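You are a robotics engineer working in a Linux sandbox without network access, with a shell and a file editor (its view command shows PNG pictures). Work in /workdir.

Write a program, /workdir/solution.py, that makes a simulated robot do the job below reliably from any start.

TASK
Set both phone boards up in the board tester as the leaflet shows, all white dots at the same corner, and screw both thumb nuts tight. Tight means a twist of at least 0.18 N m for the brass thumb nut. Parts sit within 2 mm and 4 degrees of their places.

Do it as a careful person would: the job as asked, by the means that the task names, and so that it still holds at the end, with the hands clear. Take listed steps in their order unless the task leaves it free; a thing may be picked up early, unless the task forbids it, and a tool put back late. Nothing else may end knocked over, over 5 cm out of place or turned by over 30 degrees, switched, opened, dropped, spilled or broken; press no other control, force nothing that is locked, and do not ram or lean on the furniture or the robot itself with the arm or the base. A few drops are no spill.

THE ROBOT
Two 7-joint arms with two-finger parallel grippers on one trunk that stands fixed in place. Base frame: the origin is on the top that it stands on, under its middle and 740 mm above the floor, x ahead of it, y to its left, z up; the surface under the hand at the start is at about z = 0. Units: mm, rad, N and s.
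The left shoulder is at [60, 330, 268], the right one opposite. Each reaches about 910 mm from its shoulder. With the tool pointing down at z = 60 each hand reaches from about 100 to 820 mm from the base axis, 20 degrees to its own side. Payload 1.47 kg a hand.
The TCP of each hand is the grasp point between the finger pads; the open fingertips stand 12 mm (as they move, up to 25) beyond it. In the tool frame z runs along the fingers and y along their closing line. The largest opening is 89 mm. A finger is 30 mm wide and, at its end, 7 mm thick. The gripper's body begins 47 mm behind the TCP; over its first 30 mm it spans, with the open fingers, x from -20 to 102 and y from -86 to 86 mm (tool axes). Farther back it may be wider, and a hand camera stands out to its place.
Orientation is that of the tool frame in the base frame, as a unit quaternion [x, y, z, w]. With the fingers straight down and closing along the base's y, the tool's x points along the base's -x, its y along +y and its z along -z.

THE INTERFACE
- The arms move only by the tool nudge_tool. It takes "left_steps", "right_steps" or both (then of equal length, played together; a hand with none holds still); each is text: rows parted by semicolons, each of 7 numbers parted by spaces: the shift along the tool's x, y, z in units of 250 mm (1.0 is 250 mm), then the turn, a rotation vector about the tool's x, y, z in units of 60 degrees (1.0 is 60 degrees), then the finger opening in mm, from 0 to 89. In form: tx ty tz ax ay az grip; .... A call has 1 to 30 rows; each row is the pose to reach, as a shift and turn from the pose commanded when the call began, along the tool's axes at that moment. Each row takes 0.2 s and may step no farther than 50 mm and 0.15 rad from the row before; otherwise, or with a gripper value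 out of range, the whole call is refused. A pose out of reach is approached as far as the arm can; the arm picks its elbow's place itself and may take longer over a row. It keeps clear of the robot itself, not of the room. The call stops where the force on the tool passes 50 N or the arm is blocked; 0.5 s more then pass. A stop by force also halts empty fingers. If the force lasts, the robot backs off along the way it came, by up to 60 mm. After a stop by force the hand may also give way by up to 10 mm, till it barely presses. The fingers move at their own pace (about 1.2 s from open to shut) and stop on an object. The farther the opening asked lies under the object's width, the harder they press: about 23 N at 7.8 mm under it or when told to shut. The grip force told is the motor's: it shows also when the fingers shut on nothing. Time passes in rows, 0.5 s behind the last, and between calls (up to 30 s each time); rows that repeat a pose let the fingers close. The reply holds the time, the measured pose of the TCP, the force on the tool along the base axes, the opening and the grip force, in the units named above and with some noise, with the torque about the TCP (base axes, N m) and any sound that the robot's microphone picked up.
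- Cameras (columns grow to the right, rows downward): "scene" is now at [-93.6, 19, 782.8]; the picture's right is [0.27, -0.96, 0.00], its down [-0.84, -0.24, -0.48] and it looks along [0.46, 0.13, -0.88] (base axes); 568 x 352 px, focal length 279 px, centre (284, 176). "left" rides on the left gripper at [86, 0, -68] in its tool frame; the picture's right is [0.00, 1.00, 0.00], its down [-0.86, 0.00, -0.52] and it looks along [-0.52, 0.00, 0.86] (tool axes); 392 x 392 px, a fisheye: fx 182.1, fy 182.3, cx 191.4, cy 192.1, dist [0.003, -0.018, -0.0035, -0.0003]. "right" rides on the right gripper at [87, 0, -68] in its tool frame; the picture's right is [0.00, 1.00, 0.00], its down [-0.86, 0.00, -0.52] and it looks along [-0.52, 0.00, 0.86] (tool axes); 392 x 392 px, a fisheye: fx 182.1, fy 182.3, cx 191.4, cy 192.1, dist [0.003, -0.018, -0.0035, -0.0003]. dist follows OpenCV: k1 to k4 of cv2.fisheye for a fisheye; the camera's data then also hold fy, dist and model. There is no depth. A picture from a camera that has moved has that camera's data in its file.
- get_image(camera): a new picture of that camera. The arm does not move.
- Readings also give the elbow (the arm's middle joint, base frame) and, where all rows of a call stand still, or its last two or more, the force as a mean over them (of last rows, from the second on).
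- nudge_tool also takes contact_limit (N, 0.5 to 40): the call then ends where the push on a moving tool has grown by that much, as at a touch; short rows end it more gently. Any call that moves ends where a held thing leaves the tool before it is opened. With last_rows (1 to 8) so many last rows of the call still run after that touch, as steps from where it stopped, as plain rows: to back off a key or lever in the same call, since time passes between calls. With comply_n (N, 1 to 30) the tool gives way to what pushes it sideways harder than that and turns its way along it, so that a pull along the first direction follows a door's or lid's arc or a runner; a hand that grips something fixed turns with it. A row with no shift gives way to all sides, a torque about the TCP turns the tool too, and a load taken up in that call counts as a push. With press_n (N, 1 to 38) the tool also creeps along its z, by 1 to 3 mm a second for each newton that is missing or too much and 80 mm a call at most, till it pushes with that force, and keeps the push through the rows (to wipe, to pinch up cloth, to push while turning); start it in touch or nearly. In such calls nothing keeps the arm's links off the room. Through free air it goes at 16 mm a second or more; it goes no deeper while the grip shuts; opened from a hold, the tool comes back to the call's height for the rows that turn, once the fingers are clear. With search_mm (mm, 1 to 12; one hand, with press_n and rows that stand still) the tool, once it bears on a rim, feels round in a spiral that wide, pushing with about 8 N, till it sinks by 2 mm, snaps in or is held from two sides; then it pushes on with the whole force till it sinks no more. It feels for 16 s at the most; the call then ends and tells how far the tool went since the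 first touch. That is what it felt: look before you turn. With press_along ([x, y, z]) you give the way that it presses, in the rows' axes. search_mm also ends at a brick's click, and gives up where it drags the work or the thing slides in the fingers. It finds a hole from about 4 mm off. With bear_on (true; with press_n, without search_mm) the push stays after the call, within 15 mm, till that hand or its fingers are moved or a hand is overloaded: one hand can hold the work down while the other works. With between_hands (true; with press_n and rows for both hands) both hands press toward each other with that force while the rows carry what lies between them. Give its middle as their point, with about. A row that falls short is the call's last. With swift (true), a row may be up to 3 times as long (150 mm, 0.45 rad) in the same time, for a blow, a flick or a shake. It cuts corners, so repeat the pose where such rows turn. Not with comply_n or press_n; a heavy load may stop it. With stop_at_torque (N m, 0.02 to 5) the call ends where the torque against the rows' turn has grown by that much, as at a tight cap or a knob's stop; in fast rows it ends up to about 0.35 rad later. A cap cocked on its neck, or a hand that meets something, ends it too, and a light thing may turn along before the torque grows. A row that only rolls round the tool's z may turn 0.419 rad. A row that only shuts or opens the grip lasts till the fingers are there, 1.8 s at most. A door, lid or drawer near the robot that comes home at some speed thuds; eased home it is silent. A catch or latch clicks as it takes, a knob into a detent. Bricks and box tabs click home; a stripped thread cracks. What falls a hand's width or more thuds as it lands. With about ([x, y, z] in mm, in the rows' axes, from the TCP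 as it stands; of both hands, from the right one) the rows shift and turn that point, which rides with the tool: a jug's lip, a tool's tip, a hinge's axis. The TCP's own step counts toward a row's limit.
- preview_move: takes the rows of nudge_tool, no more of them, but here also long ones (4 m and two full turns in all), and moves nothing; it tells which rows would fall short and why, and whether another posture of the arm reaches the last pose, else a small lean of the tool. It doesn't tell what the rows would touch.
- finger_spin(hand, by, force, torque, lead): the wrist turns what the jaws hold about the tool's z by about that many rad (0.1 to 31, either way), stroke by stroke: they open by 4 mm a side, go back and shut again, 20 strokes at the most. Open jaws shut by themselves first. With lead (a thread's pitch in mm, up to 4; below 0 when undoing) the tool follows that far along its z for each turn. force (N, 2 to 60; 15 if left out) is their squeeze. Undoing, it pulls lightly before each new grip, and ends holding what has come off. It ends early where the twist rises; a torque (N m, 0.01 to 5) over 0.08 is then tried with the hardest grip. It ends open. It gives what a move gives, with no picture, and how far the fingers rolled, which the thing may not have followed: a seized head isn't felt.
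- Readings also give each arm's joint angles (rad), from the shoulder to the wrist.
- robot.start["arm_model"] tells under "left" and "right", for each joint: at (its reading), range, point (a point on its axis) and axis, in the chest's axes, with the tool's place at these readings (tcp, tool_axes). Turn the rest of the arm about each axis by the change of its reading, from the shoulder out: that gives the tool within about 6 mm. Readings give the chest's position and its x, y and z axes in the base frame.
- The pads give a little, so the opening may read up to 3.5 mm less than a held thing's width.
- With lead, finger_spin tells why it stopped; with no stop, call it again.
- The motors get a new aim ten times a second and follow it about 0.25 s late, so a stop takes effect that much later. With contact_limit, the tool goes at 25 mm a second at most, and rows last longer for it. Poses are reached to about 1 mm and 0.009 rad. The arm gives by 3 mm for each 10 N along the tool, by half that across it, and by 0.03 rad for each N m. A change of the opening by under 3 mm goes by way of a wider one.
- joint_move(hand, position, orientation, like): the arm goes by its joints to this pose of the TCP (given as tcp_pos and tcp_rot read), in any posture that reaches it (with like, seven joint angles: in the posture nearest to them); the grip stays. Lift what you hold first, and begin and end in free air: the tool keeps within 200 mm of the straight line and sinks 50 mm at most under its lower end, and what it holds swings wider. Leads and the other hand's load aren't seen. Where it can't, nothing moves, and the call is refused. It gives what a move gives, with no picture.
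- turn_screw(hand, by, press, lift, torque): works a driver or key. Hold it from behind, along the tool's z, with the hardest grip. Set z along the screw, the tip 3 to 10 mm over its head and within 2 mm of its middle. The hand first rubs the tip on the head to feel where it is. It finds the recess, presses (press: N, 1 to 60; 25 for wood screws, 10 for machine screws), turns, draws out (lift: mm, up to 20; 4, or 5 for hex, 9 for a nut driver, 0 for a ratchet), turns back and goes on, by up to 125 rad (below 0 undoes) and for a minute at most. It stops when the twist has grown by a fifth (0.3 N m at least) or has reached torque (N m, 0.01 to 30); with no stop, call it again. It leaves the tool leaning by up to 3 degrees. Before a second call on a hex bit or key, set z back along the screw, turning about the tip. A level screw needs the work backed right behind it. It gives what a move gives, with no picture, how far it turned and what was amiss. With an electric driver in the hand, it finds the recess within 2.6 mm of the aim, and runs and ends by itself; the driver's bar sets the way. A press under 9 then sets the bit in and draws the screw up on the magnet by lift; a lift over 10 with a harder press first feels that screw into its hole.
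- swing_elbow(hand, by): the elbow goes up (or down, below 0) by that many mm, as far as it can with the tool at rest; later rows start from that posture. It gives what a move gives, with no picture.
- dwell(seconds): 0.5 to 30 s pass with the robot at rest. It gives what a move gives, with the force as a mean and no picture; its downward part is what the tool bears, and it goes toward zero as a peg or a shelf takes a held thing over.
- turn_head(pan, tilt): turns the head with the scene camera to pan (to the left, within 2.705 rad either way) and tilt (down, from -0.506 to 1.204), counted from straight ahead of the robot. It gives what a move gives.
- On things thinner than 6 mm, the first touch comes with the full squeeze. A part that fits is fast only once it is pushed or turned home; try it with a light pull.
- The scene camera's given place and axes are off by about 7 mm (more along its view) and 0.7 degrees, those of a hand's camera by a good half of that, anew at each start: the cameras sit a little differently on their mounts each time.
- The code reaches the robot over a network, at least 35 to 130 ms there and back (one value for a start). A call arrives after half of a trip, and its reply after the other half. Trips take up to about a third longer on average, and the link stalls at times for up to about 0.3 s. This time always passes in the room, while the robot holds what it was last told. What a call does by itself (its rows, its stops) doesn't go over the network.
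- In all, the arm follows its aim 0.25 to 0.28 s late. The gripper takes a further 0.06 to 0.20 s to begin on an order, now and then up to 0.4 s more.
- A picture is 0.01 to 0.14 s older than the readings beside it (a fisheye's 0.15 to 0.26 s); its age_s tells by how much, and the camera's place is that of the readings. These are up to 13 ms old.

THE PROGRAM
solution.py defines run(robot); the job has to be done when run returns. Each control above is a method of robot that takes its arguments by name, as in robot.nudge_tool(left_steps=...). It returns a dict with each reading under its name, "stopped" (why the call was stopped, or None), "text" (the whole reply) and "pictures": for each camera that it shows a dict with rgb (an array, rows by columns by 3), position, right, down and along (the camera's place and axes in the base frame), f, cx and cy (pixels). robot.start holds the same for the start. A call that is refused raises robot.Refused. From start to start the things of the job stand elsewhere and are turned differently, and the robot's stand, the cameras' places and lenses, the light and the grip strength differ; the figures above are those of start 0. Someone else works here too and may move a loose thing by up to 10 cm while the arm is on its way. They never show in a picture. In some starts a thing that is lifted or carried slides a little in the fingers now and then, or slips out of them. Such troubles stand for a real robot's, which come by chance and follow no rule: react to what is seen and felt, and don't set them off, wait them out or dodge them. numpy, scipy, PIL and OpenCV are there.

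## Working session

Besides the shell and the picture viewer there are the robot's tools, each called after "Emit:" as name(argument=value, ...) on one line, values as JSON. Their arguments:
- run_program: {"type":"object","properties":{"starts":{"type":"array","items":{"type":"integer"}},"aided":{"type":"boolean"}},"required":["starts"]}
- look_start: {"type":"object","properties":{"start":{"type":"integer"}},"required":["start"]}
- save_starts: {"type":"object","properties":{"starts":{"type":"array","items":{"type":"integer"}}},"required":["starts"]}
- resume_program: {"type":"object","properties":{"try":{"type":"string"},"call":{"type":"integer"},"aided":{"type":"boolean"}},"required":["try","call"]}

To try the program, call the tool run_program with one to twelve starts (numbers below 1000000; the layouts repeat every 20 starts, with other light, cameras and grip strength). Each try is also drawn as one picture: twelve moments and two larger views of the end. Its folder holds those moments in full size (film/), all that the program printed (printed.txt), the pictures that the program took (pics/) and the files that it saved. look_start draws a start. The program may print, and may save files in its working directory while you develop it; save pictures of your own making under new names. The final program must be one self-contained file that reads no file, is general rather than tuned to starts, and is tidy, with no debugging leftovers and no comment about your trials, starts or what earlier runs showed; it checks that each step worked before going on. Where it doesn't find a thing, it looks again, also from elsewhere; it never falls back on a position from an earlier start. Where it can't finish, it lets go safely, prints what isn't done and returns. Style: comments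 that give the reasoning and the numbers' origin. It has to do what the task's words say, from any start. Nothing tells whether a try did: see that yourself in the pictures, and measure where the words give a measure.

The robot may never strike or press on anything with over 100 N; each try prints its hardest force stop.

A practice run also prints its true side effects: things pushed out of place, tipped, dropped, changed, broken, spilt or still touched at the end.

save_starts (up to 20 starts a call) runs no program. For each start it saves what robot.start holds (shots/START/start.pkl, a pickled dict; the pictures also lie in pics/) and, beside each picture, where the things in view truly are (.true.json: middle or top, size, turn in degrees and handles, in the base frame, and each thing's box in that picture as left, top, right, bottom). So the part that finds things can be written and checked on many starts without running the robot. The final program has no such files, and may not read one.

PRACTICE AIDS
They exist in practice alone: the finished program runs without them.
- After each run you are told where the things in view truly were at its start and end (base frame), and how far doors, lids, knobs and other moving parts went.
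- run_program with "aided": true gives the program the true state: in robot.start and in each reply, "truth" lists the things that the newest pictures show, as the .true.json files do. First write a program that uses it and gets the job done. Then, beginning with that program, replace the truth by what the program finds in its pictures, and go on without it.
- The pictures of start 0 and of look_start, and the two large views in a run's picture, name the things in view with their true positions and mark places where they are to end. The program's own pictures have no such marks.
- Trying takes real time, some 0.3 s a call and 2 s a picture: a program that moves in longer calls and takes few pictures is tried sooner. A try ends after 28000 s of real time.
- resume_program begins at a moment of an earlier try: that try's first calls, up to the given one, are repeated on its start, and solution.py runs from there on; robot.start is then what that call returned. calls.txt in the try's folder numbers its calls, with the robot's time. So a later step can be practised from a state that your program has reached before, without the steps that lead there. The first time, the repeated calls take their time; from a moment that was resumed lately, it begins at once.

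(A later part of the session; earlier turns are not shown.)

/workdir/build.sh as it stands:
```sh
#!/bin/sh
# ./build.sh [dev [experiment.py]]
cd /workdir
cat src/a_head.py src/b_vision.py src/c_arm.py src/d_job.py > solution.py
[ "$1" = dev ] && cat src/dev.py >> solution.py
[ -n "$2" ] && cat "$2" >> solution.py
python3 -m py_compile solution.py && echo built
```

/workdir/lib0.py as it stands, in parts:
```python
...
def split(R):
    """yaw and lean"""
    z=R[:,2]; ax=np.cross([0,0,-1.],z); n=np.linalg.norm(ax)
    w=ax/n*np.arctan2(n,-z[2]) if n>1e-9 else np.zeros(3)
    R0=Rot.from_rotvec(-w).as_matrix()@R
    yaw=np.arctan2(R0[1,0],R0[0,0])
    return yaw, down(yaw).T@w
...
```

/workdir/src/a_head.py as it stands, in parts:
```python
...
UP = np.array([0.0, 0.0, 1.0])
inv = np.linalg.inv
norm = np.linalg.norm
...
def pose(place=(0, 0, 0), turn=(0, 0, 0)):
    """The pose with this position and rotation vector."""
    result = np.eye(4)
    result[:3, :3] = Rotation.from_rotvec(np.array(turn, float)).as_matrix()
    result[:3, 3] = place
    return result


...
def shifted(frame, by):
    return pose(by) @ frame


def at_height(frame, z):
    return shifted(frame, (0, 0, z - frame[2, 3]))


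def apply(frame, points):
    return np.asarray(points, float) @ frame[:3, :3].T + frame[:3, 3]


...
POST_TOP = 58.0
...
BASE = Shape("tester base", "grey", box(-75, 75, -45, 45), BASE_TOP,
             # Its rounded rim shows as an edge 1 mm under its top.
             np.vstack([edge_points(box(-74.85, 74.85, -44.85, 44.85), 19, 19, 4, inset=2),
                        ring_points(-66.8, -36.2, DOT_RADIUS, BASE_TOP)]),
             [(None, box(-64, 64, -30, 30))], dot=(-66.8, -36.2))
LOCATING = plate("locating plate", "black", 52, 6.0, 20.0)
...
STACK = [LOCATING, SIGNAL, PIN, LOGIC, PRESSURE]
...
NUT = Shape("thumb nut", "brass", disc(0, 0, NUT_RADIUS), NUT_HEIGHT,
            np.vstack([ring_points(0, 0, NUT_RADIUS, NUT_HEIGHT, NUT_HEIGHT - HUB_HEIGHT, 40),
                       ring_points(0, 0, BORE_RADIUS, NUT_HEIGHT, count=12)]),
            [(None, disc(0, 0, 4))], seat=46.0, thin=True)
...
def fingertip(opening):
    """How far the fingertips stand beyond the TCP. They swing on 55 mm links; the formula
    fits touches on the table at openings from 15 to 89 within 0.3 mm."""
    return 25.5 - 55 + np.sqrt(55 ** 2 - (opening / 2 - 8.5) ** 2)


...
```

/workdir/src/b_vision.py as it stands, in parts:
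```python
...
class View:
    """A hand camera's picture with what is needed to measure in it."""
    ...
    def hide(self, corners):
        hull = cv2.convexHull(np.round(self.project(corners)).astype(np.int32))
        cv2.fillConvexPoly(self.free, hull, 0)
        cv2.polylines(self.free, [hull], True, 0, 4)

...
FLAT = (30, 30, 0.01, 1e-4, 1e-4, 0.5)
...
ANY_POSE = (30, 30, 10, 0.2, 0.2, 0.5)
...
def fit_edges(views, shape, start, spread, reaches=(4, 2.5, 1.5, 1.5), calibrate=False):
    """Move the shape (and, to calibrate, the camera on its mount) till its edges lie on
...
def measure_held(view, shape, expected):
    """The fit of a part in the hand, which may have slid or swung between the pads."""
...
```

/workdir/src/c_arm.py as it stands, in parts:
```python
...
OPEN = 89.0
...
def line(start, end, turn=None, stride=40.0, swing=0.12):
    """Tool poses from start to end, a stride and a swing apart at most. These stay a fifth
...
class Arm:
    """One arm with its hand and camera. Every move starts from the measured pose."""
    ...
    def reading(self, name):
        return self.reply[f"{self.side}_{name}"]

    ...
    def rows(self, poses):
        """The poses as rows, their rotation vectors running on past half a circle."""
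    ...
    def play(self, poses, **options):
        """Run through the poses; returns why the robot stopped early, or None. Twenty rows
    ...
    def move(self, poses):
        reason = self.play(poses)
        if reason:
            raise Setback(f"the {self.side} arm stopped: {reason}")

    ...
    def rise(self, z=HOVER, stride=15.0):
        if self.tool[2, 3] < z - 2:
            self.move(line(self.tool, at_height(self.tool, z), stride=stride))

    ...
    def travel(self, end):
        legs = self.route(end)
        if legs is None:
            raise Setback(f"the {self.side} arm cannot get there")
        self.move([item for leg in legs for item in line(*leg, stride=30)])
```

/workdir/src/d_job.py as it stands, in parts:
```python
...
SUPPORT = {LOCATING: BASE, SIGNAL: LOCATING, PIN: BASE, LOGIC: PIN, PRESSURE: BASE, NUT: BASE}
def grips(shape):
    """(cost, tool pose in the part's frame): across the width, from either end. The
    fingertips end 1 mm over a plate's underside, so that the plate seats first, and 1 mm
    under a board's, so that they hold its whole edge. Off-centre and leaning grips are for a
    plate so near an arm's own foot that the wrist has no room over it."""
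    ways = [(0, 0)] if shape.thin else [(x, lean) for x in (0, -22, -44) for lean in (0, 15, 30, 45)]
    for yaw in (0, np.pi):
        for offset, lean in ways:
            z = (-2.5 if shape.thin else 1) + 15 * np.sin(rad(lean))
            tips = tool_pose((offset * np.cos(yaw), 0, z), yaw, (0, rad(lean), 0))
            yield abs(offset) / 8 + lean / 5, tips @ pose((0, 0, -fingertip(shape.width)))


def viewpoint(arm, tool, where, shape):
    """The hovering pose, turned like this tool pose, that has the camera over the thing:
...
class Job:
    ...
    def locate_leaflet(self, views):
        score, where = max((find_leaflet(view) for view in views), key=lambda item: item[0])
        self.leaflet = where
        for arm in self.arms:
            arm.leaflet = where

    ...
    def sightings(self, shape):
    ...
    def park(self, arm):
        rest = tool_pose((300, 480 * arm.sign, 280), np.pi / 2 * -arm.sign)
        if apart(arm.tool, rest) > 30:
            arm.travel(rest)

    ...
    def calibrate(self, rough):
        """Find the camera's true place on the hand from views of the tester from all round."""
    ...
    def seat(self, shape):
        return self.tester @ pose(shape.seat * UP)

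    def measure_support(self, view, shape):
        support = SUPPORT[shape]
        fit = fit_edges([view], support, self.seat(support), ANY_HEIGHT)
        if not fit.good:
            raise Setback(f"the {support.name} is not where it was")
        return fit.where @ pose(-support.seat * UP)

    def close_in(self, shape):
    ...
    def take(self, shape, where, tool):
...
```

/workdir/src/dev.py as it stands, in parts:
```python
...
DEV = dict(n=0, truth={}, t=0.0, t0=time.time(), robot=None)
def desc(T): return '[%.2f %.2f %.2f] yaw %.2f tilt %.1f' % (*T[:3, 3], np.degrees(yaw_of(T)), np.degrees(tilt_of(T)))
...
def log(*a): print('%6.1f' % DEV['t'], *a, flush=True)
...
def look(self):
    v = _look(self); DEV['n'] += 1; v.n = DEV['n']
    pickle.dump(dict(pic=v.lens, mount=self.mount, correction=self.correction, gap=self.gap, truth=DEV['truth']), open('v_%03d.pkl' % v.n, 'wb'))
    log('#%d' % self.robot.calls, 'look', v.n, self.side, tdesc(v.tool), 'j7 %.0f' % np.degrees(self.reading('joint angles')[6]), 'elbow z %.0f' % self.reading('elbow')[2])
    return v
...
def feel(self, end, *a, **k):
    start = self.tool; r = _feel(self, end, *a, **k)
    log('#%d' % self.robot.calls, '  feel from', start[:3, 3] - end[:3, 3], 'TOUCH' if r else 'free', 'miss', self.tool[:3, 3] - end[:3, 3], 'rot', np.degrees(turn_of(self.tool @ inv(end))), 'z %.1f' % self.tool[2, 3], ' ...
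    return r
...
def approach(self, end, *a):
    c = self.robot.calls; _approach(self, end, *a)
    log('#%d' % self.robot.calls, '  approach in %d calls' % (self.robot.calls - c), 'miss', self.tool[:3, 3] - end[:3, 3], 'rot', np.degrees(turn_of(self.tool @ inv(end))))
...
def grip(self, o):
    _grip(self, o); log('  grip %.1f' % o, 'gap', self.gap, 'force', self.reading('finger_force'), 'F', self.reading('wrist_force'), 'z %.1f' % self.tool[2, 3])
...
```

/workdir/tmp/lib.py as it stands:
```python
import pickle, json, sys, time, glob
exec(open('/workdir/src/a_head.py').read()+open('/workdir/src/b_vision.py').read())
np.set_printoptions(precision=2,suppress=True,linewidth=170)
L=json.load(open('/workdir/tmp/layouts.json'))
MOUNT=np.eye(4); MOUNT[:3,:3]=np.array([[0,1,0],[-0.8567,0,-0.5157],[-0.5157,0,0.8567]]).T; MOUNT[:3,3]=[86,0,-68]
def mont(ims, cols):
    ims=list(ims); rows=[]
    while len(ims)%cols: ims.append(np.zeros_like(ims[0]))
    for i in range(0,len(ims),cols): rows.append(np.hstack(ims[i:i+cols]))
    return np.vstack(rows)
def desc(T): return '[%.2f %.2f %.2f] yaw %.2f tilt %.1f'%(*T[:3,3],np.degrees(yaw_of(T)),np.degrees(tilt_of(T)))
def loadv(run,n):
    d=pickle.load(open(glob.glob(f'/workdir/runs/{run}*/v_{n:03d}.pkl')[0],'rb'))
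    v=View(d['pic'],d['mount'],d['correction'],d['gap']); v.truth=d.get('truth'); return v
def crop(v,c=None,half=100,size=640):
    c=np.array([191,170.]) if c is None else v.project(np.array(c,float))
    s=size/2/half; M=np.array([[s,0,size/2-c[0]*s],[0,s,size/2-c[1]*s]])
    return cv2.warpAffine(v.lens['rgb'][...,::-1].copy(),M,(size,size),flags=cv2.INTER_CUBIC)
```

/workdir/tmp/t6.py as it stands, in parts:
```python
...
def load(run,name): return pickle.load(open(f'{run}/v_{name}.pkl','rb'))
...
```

```bash
cd /workdir; cat > tmp/x1.py <<'E'
from lib import *
def lv(n):
    d=pickle.load(open(f'/workdir/runs/004_start0/v_{n}.pkl','rb'))
    pic=d['pic'] if 'pic' in d else d
    return View(pic,MOUNT,np.eye(4),89)
ims=[]
for n,c in [('loc_1',(370,289,22)),('loc_3',(370,289,22)),('pin_1',(453,270,22)),('pin_3',(453,270,22)),('sig_1',(489,-83,18)),('sig_3',(489,-83,18))]:
    ims.append(crop(lv(n),c,85,600))
cv2.imwrite('/workdir/tmp/a.png',mont(ims,3))
E
python3 tmp/x1.py; cut -c1-200 runs/007_start0/printed.txt | sed -n 20,110p
```

```text
  15.4    preview: left hand would fall short: row 7, 8, 9, 10 (row 7: joint 2, 7 at its end (1 is at the shoulder); short by 2.0 mm and 2.653 rad; another posture of the arm reaches the last pose)
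  15.4    preview: left hand would fall short: row 7, 8, 9 (row 7: joint 7 at its end (1 is at the shoulder); short by 2.0 mm and 2.653 rad; another posture of the arm reaches the last pose)
  23.3 #33 look 3 left [268.1 43.6 100.0] yaw -114.0 lean [-0.3  9.8] j7 -23 elbow z 446
  26.7 #38 look 4 left [309.0 21.5 99.9] yaw -159.7 lean [ 0.1 10. ] j7 -70 elbow z 404
  26.7    fit_edges tester base [256.86 22.31 -0.00] yaw 84.55 tilt 0.0 q 0.99 n 500 TRUE [256.0, 22.0] yaw 85.0 tilt 0 z [0.0, 58.0] corr [-0.06  3.73 -1.39] [-0.26 -0.06  0.03]
  26.7    spot locating plate ['0.81 [364. 289.]', '0.23 [ 553. -122.]', '0.12 [550.  31.]', '0.11 [427. -44.]']
  26.7    spot locating plate ['0.68 [373. 277.]', '0.17 [610. 460.]', '0.15 [550.  -8.]', '0.13 [424. -74.]']
  32.2 #46 look 5 left [370.6 324.7 101.2] yaw -100.0 lean [ 0.1 -0. ] j7 -51 elbow z 407
  32.2    spot locating plate ['0.88 [370. 287.]', '0.12 [250. 409.]', '0.11 [480. 349.]', '0.10 [300. 175.]']
  32.2    measure locating plate [369.72 287.89 18.76] yaw -102.79 tilt 0.0 q 0.95 n 114 TRUE [370.0, 289.0] yaw -103.0 tilt 0 z [17.0, 26.0] 
  40.6 #55 look 6 left [362.9 252.6 99.9] yaw 77.2 lean [ 0.2 -0.1] j7 117 elbow z 538
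  40.6    spot locating plate ['0.89 [369.72 287.89]', '0.11 [481.72 365.89]', '0.10 [263.72 169.89]', '0.10 [455.72 203.89]']
  40.6    measure locating plate [370.40 289.13 18.59] yaw -102.89 tilt 0.0 q 0.92 n 110 TRUE [370.0, 289.0] yaw -103.0 tilt 0 z [17.0, 26.0] 
  42.7   grip 66.0 gap 65.9 force 0.1 F [0.7, -0.9, -0.2] z 99.7
  47.9 #64   feel from [ 0.5   0.27 14.87] free miss [-0.4  -1.03 -0.73] rot [0.09 0.07 0.14] z 41.5 F [0.7, 0.7, 0.6] gap 65.9
  49.6   grip 44.0 gap 52.0 force 22.5 F [0.4, -0.5, -0.6] z 41.6
  58.6 #71 look 7 left [260.1 57.4 100.6] yaw -95.5 lean [ 0.  -0.1] j7 -4 elbow z 501
  58.6    measure_held locating plate [260.10 57.10 77.45] yaw 84.29 tilt 0.2 q 0.98 n 79 TRUE [260.0, 58.0] yaw 84.0 tilt 0 z [76.0, 85.0] 
  58.6 held [0.73 -0.17 -0.13] yaw -0.03 tilt 0.1
  58.6    fit_edges tester base [256.70 21.91 -0.09] yaw 84.46 tilt 0.0 q 1.00 n 71 TRUE [256.0, 22.0] yaw 85.0 tilt 0 z [0.0, 58.0] 
  60.3   miss [0.4  0.45 0.46] [ 0.02 -0.01 -0.22]
  61.1   miss [-0.6   0.15 -0.84] [ 0.02 -0.01  0.26]
  61.9   miss [ 0.6  -0.65  0.16] [ 0.02 -0.01  0.26]
  63.5 #76   feel from [ 0.6  -0.65  6.16] TOUCH miss [0.3  0.05 2.56] rot [ 0.02 -0.01 -0.22] z 80.6 F [0.5, -0.3, 0.2] gap 52.0
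  64.6 #77   feel from [ 0.    0.   43.56] TOUCH miss [-0.2   0.1  43.36] rot [ 0.  0. -0.] z 80.4 F [-0.3, -0.1, 0.7] gap 52.0
  64.6 SEAT locating plate stack z -0.09 part at [0.17 -0.09 57.36] yaw -0.22 tilt 0.0
  65.6   grip 62.0 gap 62.5 force 0.1 F [-0.3, 0.8, 0.5] z 80.4
  68.0   grip 89.0 gap 89.0 force 0.0 F [0.3, 0.0, 0.1] z 100.1
  70.1 #84 look 8 left [260.0 56.7 99.8] yaw -95.5 lean [0.1 0. ] j7 -5 elbow z 500
  70.1    fit_edges tester base [256.86 22.18 0.18] yaw 84.47 tilt 0.0 q 0.98 n 124 TRUE [256.0, 22.0] yaw 85.0 tilt 0 z [0.0, 58.0] 
  70.1    fit_edges locating plate [256.54 21.76 21.28] yaw 84.48 tilt 0.2 q 0.90 n 108 TRUE [256.0, 22.0] yaw 85.0 tilt 0 z [20.0, 29.0] 
  70.1 CHECK [-0.44 0.28 21.10] yaw 0.01 tilt 0.2
  70.1    spot signal board ['0.51 [480. -80.]', '0.26 [630. 574.]', '0.24 [350. 364.]', '0.24 [ 542. -154.]']
  70.1    spot signal board ['0.43 [488. -90.]', '0.24 [642. 556.]', '0.23 [494. 320.]', '0.22 [426. 336.]']
  82.1 SETBACK the left arm stopped: it fell short
  82.1    preview: left hand would fall short: row 2, 3 (row 2: joint 1 at its end (1 is at the shoulder); short by 46.0 mm and 0.419 rad; another posture of the arm reaches the last pose)
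  82.1    preview: left hand would fall short: row 2, 3, 4, 5, 6, 7, 8, 9, 10, 11, 12 (row 2: joint 1 at its end (1 is at the shoulder); short by 3.0 mm and 0.401 rad; another posture of the arm reach
  82.1    preview: left hand would fall short: row 7, 8, 9, 10 (row 7: joint 1, 7 at its end (1 is at the shoulder); short by 7.0 mm and 2.042 rad; another posture of the arm reaches the last pose)
  89.6 #104 look 9 left [495.3 -36.1 100.1] yaw -97.7 lean [-0.1 -0.2] j7 -17 elbow z 314
  89.6    spot signal board ['0.60 [490. -84.]', '0.25 [ 554. -148.]', '0.24 [550.  32.]', '0.23 [422. -40.]']
  89.6    measure signal board [488.50 -83.06 16.73] yaw -100.04 tilt 0.0 q 0.75 n 82 TRUE [489.0, -83.0] yaw -101.0 tilt 0 z [17.0, 20.0] 
  89.6    preview: left hand would fall short: row 6, 7, 8 (row 6: joint 1 at its end (1 is at the shoulder); short by 18.0 mm and 0.506 rad; another posture of the arm reaches the last pose)
  89.6    preview: left hand would fall short: row 6, 7, 8 (row 6: joint 1 at its end (1 is at the shoulder); short by 18.0 mm and 0.524 rad; another posture of the arm reaches the last pose)
  92.5   grip 40.0 gap 40.4 force 0.2 F [0.0, -0.6, 0.4] z 99.6
  97.8 #116   feel from [ 0.8  -0.04 14.05] free miss [-0.1   0.06  0.25] rot [-0.06  0.25 -0.1 ] z 41.3 F [0.7, 0.1, 0.3] gap 40.4
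  99.7   grip 18.0 gap 25.0 force 17.3 F [-0.7, 0.4, 2.0] z 41.8
 108.6 #123 look 10 left [254.7 -12.8 100.8] yaw 84.4 lean [ 0.1 -0. ] j7 -162 elbow z 276
 108.6    measure_held signal board [253.97 -14.76 75.60] yaw 83.66 tilt 0.1 q 0.92 n 58 TRUE [253.0, -13.0] yaw 84.0 tilt 4 z [75.0, 80.0] 
 108.6 held [-1.83 0.47 -0.13] yaw -0.87 tilt 0.1
 108.6    fit_edges locating plate [257.08 22.57 21.50] yaw 84.37 tilt 0.0 q 0.94 n 80 TRUE [256.0, 22.0] yaw 85.0 tilt 0 z [20.0, 29.0] 
 110.7   miss [ 0.28  0.78 -0.4 ] [ 0.01  0.16 -0.08]
 111.5   miss [ 0.28 -0.22  0.8 ] [0.09 0.08 0.41]
 112.2   miss [-0.62 -0.62 -0.7 ] [ 0.15 -0.49 -0.08]
 114.0 #128   feel from [-0.62 -0.62  7.3 ] TOUCH miss [-0.32 -0.02  2.1 ] rot [ 0.01  0.16 -0.16] z 54.8 F [0.3, -0.4, 0.3] gap 25.0
 115.2 #129   feel from [0.  0.  8.1] TOUCH miss [-0.1  0.   8.1] rot [-0.  0. -0.] z 54.8 F [-0.6, -0.3, 1.0] gap 25.0
 115.2 SEAT signal board stack z 1.50 part at [-0.07 0.49 28.10] yaw -0.16 tilt 0.2
 116.3   grip 36.0 gap 35.8 force 0.2 F [0.4, -0.5, -0.5] z 54.7
 119.3   grip 89.0 gap 88.9 force 0.0 F [-1.0, 0.7, 0.1] z 99.4
 121.5 #136 look 11 left [255.0 -13.5 100.4] yaw 85.0 lean [ 0.1 -0.4] j7 -161 elbow z 278
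 121.5    fit_edges locating plate [256.98 22.45 21.19] yaw 84.42 tilt 0.0 q 0.94 n 113 TRUE [256.0, 22.0] yaw 85.0 tilt 0 z [20.0, 29.0] 
 121.5    fit_edges signal board [257.35 22.61 25.33] yaw 84.32 tilt 3.0 q 0.74 n 81 TRUE [257.0, 24.0] yaw 84.0 tilt 4 z [26.0, 33.0] 
 121.5 CHECK [0.20 -0.35 24.14] yaw -0.10 tilt 3.0
 121.5    spot pin plate ['0.82 [448. 268.]', '0.12 [94. 85.]']
 121.5    spot pin plate ['0.68 [451. 253.]']
 130.1 #145 look 12 left [457.4 302.5 100.2] yaw -104.0 lean [ 0.1 -0.1] j7 -47 elbow z 283
 130.1    spot pin plate ['0.82 [454. 270.]', '0.11 [340. 392.]', '0.11 [400. 150.]', '0.11 [558. 382.]']
 130.1    measure pin plate [452.56 269.10 18.40] yaw -102.94 tilt 0.0 q 0.97 n 111 TRUE [453.0, 270.0] yaw -103.0 tilt 0 z [17.0, 26.0] 
 130.1    preview: left hand would fall short: row 7, 8 (row 7: joint 7 at its end (1 is at the shoulder); short by 1.0 mm and 0.785 rad; another posture of the arm reaches the last pose)
 130.1    preview: left hand would fall short: row 6, 7, 8 (row 6: joint 7 at its end (1 is at the shoulder); short by 3.0 mm and 0.262 rad; another posture of the arm reaches the last pose)
 132.4   grip 58.0 gap 57.9 force 0.0 F [0.8, 0.8, -0.5] z 100.1
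 137.5 #156   feel from [ 0.04 -0.2  13.99] free miss [0.04 0.3  0.09] rot [-0.14  0.18 -0.13] z 43.3 F [0.0, 0.0, -0.7] gap 57.9
 139.2   grip 36.0 gap 44.0 force 22.3 F [0.3, -0.1, 0.3] z 43.4
 148.1 #163 look 13 left [255.1 -14.6 100.1] yaw 84.7 lean [-0.4 -0.2] j7 -161 elbow z 281
 148.1    measure_held pin plate [255.22 -14.88 74.92] yaw 84.47 tilt 0.2 q 0.95 n 73 TRUE [254.0, -15.0] yaw 85.0 tilt 0 z [73.0, 83.0] 
 148.1 held [-0.55 -0.09 -0.23] yaw -0.27 tilt 0.1
 148.1    fit_edges tester base [257.38 22.18 -0.12] yaw 84.52 tilt 0.0 q 1.00 n 88 TRUE [256.0, 22.0] yaw 85.0 tilt 0 z [0.0, 58.0] 
 149.8   miss [ 0.55  0.53 -0.91] [ 0.07 -0.26 -0.26]
 150.6   miss [ 0.35 -0.67  0.59] [-0.07  0.23  0.31]
 151.3   miss [ 0.05  0.13 -0.61] [ 0.07 -0.26 -0.26]
 152.7 #168   feel from [0.05 0.13 5.39] free miss [-0.65  0.13 -0.21] rot [-0.14  0.31  0.06] z 79.9 F [-3.1, -0.1, -0.9] gap 44.0
 156.8 #169   feel from [ 0.    0.   31.79] TOUCH miss [-0.2   0.2   9.89] rot [ 0.24 -0.09  0.25] z 58.0 F [-1.7, -0.1, -0.8] gap 44.0
 156.8 SEAT pin plate stack z -0.12 part at [0.28 0.97 32.89] yaw 0.31 tilt 0.2
 157.9   grip 54.0 gap 54.0 force 0.2 F [-0.3, -1.1, 0.1] z 58.0
 160.5   grip 89.0 gap 88.7 force 0.1 F [-0.2, 1.0, 0.1] z 99.8
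 162.7 #176 look 14 left [253.8 -13.7 100.7] yaw 84.9 lean [-0.3  0.1] j7 -161 elbow z 281
 162.7    fit_edges tester base [257.39 22.24 0.19] yaw 84.49 tilt 0.0 q 0.99 n 125 TRUE [256.0, 22.0] yaw 85.0 tilt 0 z [0.0, 58.0] 
 162.7    fit_edges pin plate [257.10 22.98 34.17] yaw 84.48 tilt 7.9 q 0.89 n 101 TRUE [257.0, 23.0] yaw 85.0 tilt 3 z [28.0, 43.0] 
 162.7 CHECK [0.71 0.35 33.97] yaw -0.01 tilt 7.9
 162.7    spot logic board ['0.45 [410. -66.]']
 162.7    spot logic board ['0.29 [418. -76.]']
 162.7    preview: left hand would fall short: row 7, 8, 9, 10, 11, 12, 13 (row 7: joint 7 at its end (1 is at the shoulder); short by 8.0 mm and 2.88 rad; another posture of the arm reaches the last 
```

View /workdir/tmp/a.png

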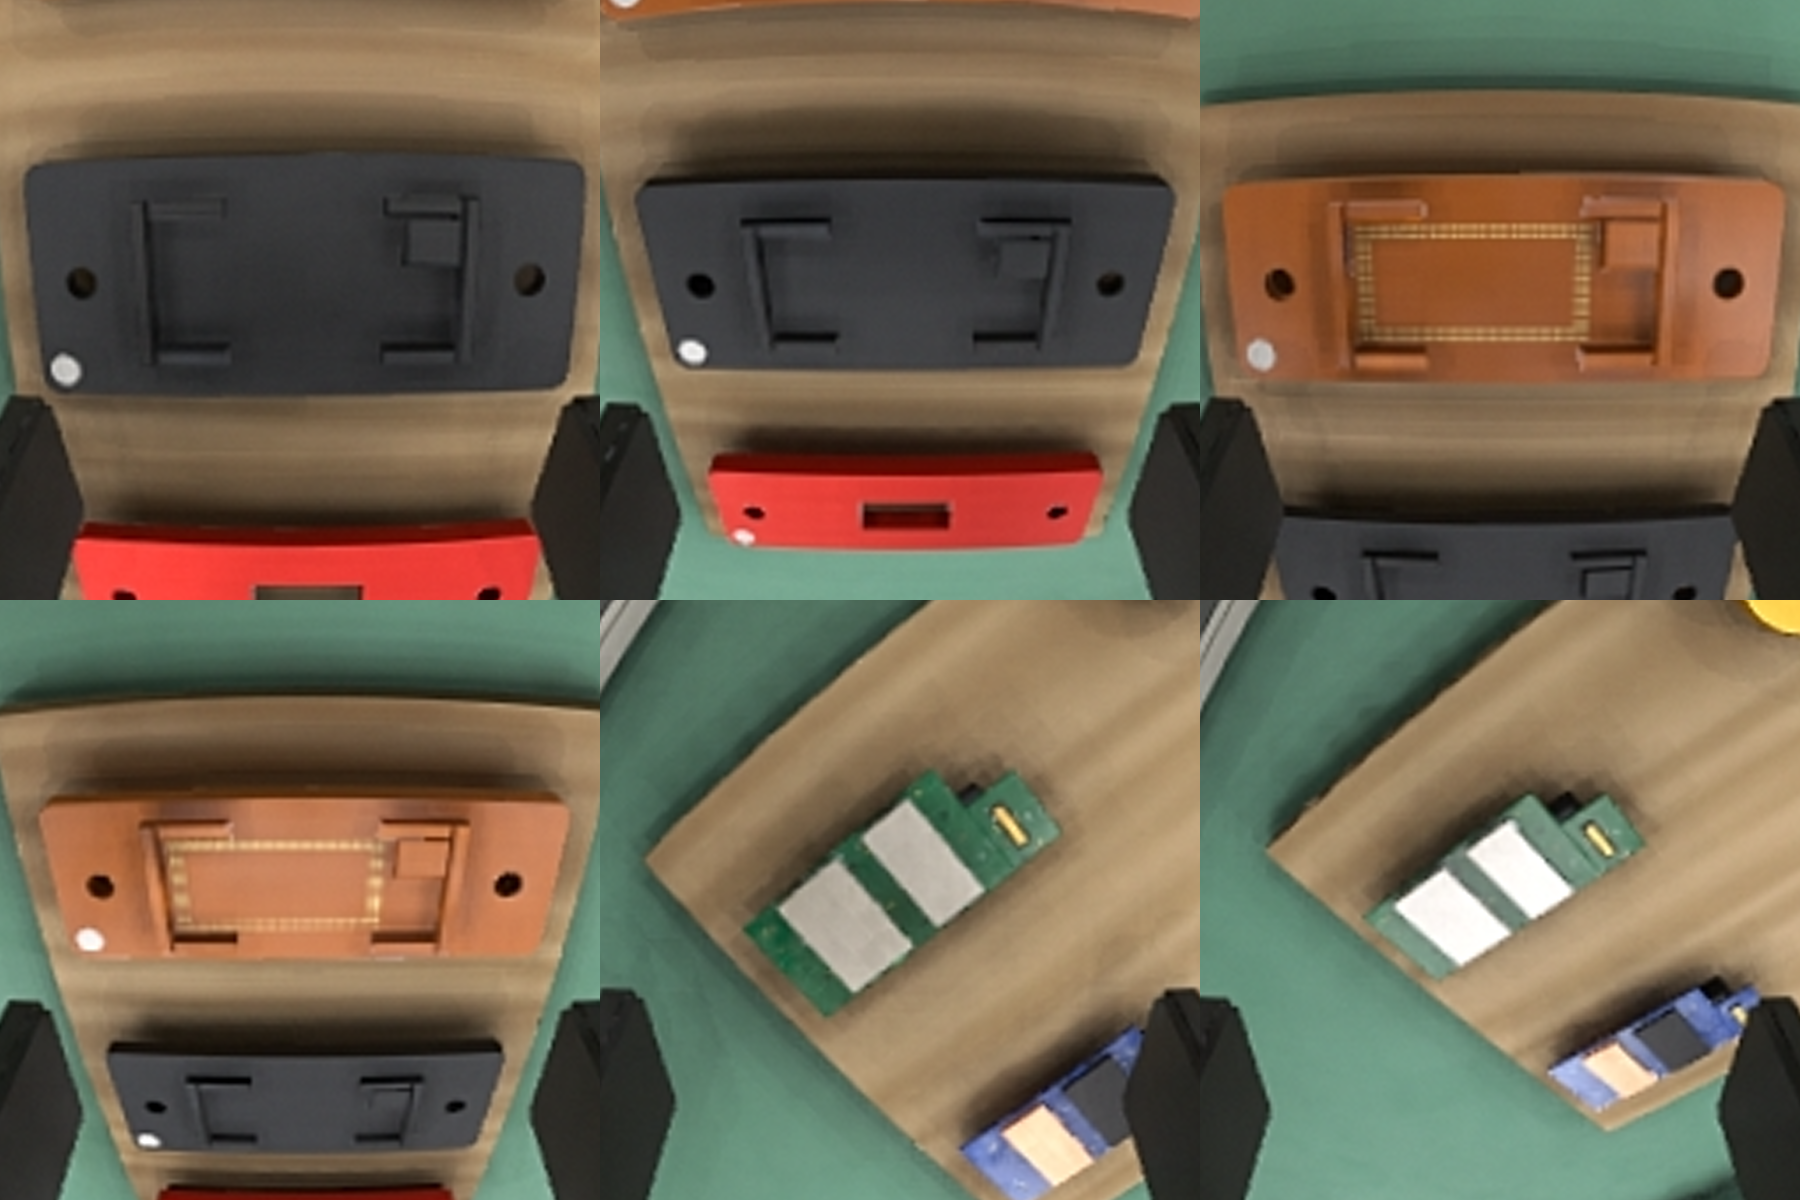

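```bash
cd /workdir; head -20 runs/009_start0/calls.txt | cut -c1-160; tail -3 runs/009_start0/calls.txt | cut -c1-160
cat >> src/dev.py <<'E'

def checkpoint(job, name):
    spy = job.arms[0].robot
    state = dict(job={k: v for k, v in job.__dict__.items() if k not in ('arms', 'arm', 'robot')},
                 arms=[{k: v for k, v in a.__dict__.items() if k not in ('robot', 'reply')} for a in job.arms],
                 arm=job.arms.index(job.arm))
    class P(pickle.Pickler):
        def persistent_id(s, o):
            if isinstance(o, Shape): return ('shape', o.name)
            if isinstance(o, View): return ('view', o.__dict__)
    P(open('cp_%s.pkl' % name, 'wb')).dump(state)
    log('CHECKPOINT', name, 'call', spy.calls)
def restore(robot, path):
    class U(pickle.Unpickler):
        def persistent_load(s, p):
            if p[0] == 'shape': return next(x for x in STACK + [BASE, NUT] if x.name == p[1])
            v = View.__new__(View); v.__dict__.update(p[1]); return v
    state = U(open(path, 'rb')).load()
    job = Job.__new__(Job); job.__dict__.update(state['job']); job.arms = []; job.robot = robot
    for d in state['arms']:
        a = Arm.__new__(Arm); a.__dict__.update(d); a.robot = robot; a.reply = robot.start; job.arms.append(a)
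    job.arm = job.arms[state['arm']]
    return job
E
cat > tmp/e3.py <<'E'
def experiment(robot):
    job=Job(robot); job.locate_leaflet(job.overviews); job.park(job.arms[1]); a=job.arm=job.arms[0]
    job.calibrate(next(job.sightings(BASE)))
    checkpoint(job,'cal')
    def both(shape,held):
        view=a.look()
        fit=measure_held(view,shape,view.tool@held)
        log('held change',desc(inv(view.tool@held)@fit.where))
        held=inv(view.tool)@fit.where
        view.hide(apply(fit.where, np.vstack([np.c_[shape.outline, np.full(len(shape.outline), z)] for z in (0, shape.top)])))
        stack=job.measure_support(view,shape)
        return held,stack
    def search(mm=3):
        t=DEV['t']
        a.reply=robot.nudge_tool(**a.rows([a.tool]*2),press_n=8,search_mm=mm)
        log('search took %.1f'%(DEV['t']-t),a.reply['stopped'])
    for shape in STACK:
        where,tool=job.close_in(shape)
        held=job.take(shape,where,tool)
        a.travel(viewpoint(a, job.seat(shape) @ inv(held), job.tester, SUPPORT[shape]))
        held,stack=both(shape,held)
        def rep(tag):
            w=inv(stack)@a.tool@held
            log('      ',tag,'part',desc(w),'tips z %.2f'%(a.tool[2,3]-fingertip(a.gap)),'F',a.reading('wrist_force'),'T',a.reading('wrist_torque'))
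        target=stack@pose(shape.seat*UP)@inv(held)
        a.move(line(a.tool, at_height(target, a.tool[2, 3])))
        if not shape.thin:
            entry=POST_TOP-shape.seat
            for off in ([(-1.5,-0.5),(2.5,2)] if shape is LOCATING else [(0,0)]):
                a.rise()
                t=shifted(target,stack[:3,:3]@np.array([*off,0.]))
                log('OFFSET',off)
                a.approach(shifted(t,(entry+2)*UP)); rep('hover')
                touched=a.feel(shifted(a.tool,-9*UP)); rep('feel')
                if touched: search(); rep('search')
                else:
                    a.reply=robot.nudge_tool(**a.rows([a.tool]*10),press_n=8); rep('press')
                a.feel(shifted(a.tool,-5*UP)); rep('feel2')
                both(shape,held)
        else:
            a.approach(shifted(target,8*UP)); rep('hover')
            held,stack=both(shape,held); rep('hover again')
            target=stack@pose(shape.seat*UP)@inv(held)
            a.approach(shifted(target,5*UP),6); rep('hover')
            a.feel(shifted(a.tool,-8*UP)); rep('touch')
            for k in range(6):
                miss=target[:3,3]-a.tool[:3,3]; miss[2]=0
                if norm(miss)<0.45: break
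                a.play([shifted(a.tool,0.7*miss)]); rep('nudge')
            both(shape,held)
        a.grip(shape.width+10)
        a.rise(a.tool[2,3]+20)
        for k in range(2):
            view=a.look()
            stack=job.measure_support(view,shape)
            for spread in (FLAT,ANY_POSE):
                fit=fit_edges([view],shape,stack@pose(shape.seat*UP),spread)
                log('CHECK',desc(inv(stack)@fit.where))
            if k==0:
                a.rise(); a.grip(OPEN)
                a.travel(viewpoint(a,target,stack,SUPPORT[shape]))
        job.tester=at_height(stack,0)
        checkpoint(job,shape.name.split()[0])
E
sed -i 's/(-2.5 if shape.thin else 1)/(-2.0 if shape.thin else 1)/' src/d_job.py
./build.sh dev tmp/e3.py
```

```text
1 1.3 s preview_move
2 5.0 s nudge_tool
3 6.1 s preview_move
4 6.2 s preview_move
5 10.8 s nudge_tool
6 14.3 s nudge_tool
7 15.1 s nudge_tool
8 15.2 s get_image
9 15.6 s preview_move
10 15.7 s preview_move
11 17.4 s nudge_tool
12 18.2 s nudge_tool
13 18.3 s get_image
14 18.4 s preview_move
15 18.5 s preview_move
16 22.7 s nudge_tool
17 23.5 s nudge_tool
18 23.5 s get_image
19 23.6 s preview_move
20 23.7 s preview_move
190 193.0 s nudge_tool
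191 193.8 s nudge_tool
192 193.8 s get_image
built
```

Emit:
run_program(starts=[0], aided=true)

```text
start 0: the program ran to its end; ended at 374 s after 336 calls; force stops 0; side effects: none; picture: runs/010_start0/film.png
truly, at the start (base frame, mm): tester base middle [256.0, 22.0, 29.0], turned 85.0 degrees; locating plate middle [370.0, 289.0, 22.0], turned -103.0 degrees; signal board middle [489.0, -83.0, 19.0], turned -101.0 degrees; pin plate middle [453.0, 270.0, 22.0], turned -103.0 degrees; logic board middle [418.0, -69.0, 19.0], turned -101.0 degrees; pressure plate middle [287.0, 308.0, 21.0], turned -103.0 degrees; brass thumb nut middle [241.0, -213.0, 8.0], turned -54.0 degrees; brass thumb nut middle [493.0, -173.0, 17.0], turned -91.0 degrees; board rest middle [448.0, -103.0, 9.0], turned -101.0 degrees; plate rest middle [370.0, 289.0, 9.0], turned -103.0 degrees; board tester leaflet middle [659.0, 14.0, 133.0], turned -88.0 degrees
truly, at the end (base frame, mm): tester base middle [256.0, 23.0, 29.0], turned 85.0 degrees; locating plate middle [256.0, 23.0, 25.0], turned 85.0 degrees; pin plate middle [256.0, 23.0, 34.0], turned 85.0 degrees; logic board middle [255.0, 20.0, 38.0], turned 83.0 degrees; pressure plate middle [256.0, 23.0, 44.0], turned 85.0 degrees; brass thumb nut middle [241.0, -213.0, 8.0], turned -54.0 degrees; brass thumb nut middle [493.0, -173.0, 17.0], turned -91.0 degrees; board rest middle [448.0, -103.0, 9.0], turned -101.0 degrees; plate rest middle [370.0, 289.0, 9.0], turned -103.0 degrees; board tester leaflet middle [659.0, 14.0, 133.0], turned -88.0 degrees
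nce the first touch: [-0.6, 1.0, -16.9]', 'stopped in row 2 (left hand): it sank and bears again, or is held from two sides; the commanded pose is now the measured one']
 362.8 search took 3.3 stopped in row 2 (left hand): it sank and bears again, or is held from two sides; the commanded pose is now the measured one
 362.8        search part [0.99 0.28 38.58] yaw -0.02 tilt 0.4 tips z 39.93 F [-1.0, 0.2, 0.3] T [-0.02, -0.02, -0.04]
 364.1 #324   feel from [0. 0. 5.] TOUCH miss [ 0.1 -0.1  5. ] rot [-0. -0. -0.] z 64.2 F [-0.2, 1.5, 0.6] gap 40.1
 364.1        feel2 part [0.90 0.17 38.58] yaw -0.02 tilt 0.4 tips z 39.93 F [-0.2, 1.5, 0.6] T [-0.01, 0.01, -0.01]
 364.8 #326 look 33 left [256.3 24.2 64.6] yaw -95.3 lean [-0.2  0.5] j7 -40 elbow z 561
 364.8    measure_held pressure plate [256.15 22.73 40.48] yaw 84.60 tilt 3.1 q 0.78 n 75 TRUE [256.0, 23.0] yaw 85.0 tilt 2 z [37.0, 50.0] 
 364.8 held change [-0.56 0.05 1.19] yaw -0.01 tilt 2.9
 364.8    fit_edges tester base [256.37 23.88 0.46] yaw 84.48 tilt 0.0 q 1.00 n 51 TRUE [256.0, 23.0] yaw 85.0 tilt 0 z [0.0, 58.0] 
 367.5   grip 50.0 gap 49.5 force 0.1 F [-0.5, 0.3, -0.8] z 64.2
 369.3 #330 look 34 left [255.9 24.2 84.3] yaw -95.3 lean [-0.2  0.5] j7 -41 elbow z 566
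 369.3    fit_edges tester base [256.31 23.51 0.15] yaw 84.48 tilt 0.0 q 0.84 n 59 TRUE [256.0, 23.0] yaw 85.0 tilt 0 z [0.0, 58.0] 
 369.3    fit_edges pressure plate [256.30 24.12 38.15] yaw 84.85 tilt 0.0 q 0.75 n 92 TRUE [256.0, 23.0] yaw 85.0 tilt 2 z [37.0, 50.0] 
 369.3 CHECK [0.61 0.07 38.00] yaw 0.37 tilt 0.0
 369.3    fit_edges pressure plate [256.28 20.33 44.31] yaw 84.01 tilt 5.4 q 0.67 n 83 TRUE [256.0, 23.0] yaw 85.0 tilt 2 z [37.0, 50.0] 
 369.3 CHECK [-3.17 -0.27 44.16] yaw -0.47 tilt 5.4
 371.8   grip 89.0 gap 88.8 force 0.0 F [0.3, -0.4, 0.0] z 99.9
 374.0 #336 look 35 left [260.1 58.3 100.7] yaw -95.2 lean [-0.8  0.3] j7 -47 elbow z 563
 374.0    fit_edges tester base [256.23 23.25 -0.01] yaw 84.68 tilt 0.0 q 0.90 n 112 TRUE [256.0, 23.0] yaw 85.0 tilt 0 z [0.0, 58.0] 
 374.0    fit_edges pressure plate [256.39 22.95 38.00] yaw 84.98 tilt 0.0 q 0.65 n 86 TRUE [256.0, 23.0] yaw 85.0 tilt 2 z [37.0, 50.0] 
 374.0 CHECK [-0.28 -0.19 38.00] yaw 0.30 tilt 0.0
 374.0    fit_edges pressure plate [256.17 22.84 41.75] yaw 84.27 tilt 4.5 q 0.82 n 108 TRUE [256.0, 23.0] yaw 85.0 tilt 2 z [37.0, 50.0] 
 374.0 CHECK [-0.41 0.01 41.76] yaw -0.40 tilt 4.5
 374.0 CHECKPOINT pressure call 336
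 374.0 END real 465 s, calls 336, looks 35
```

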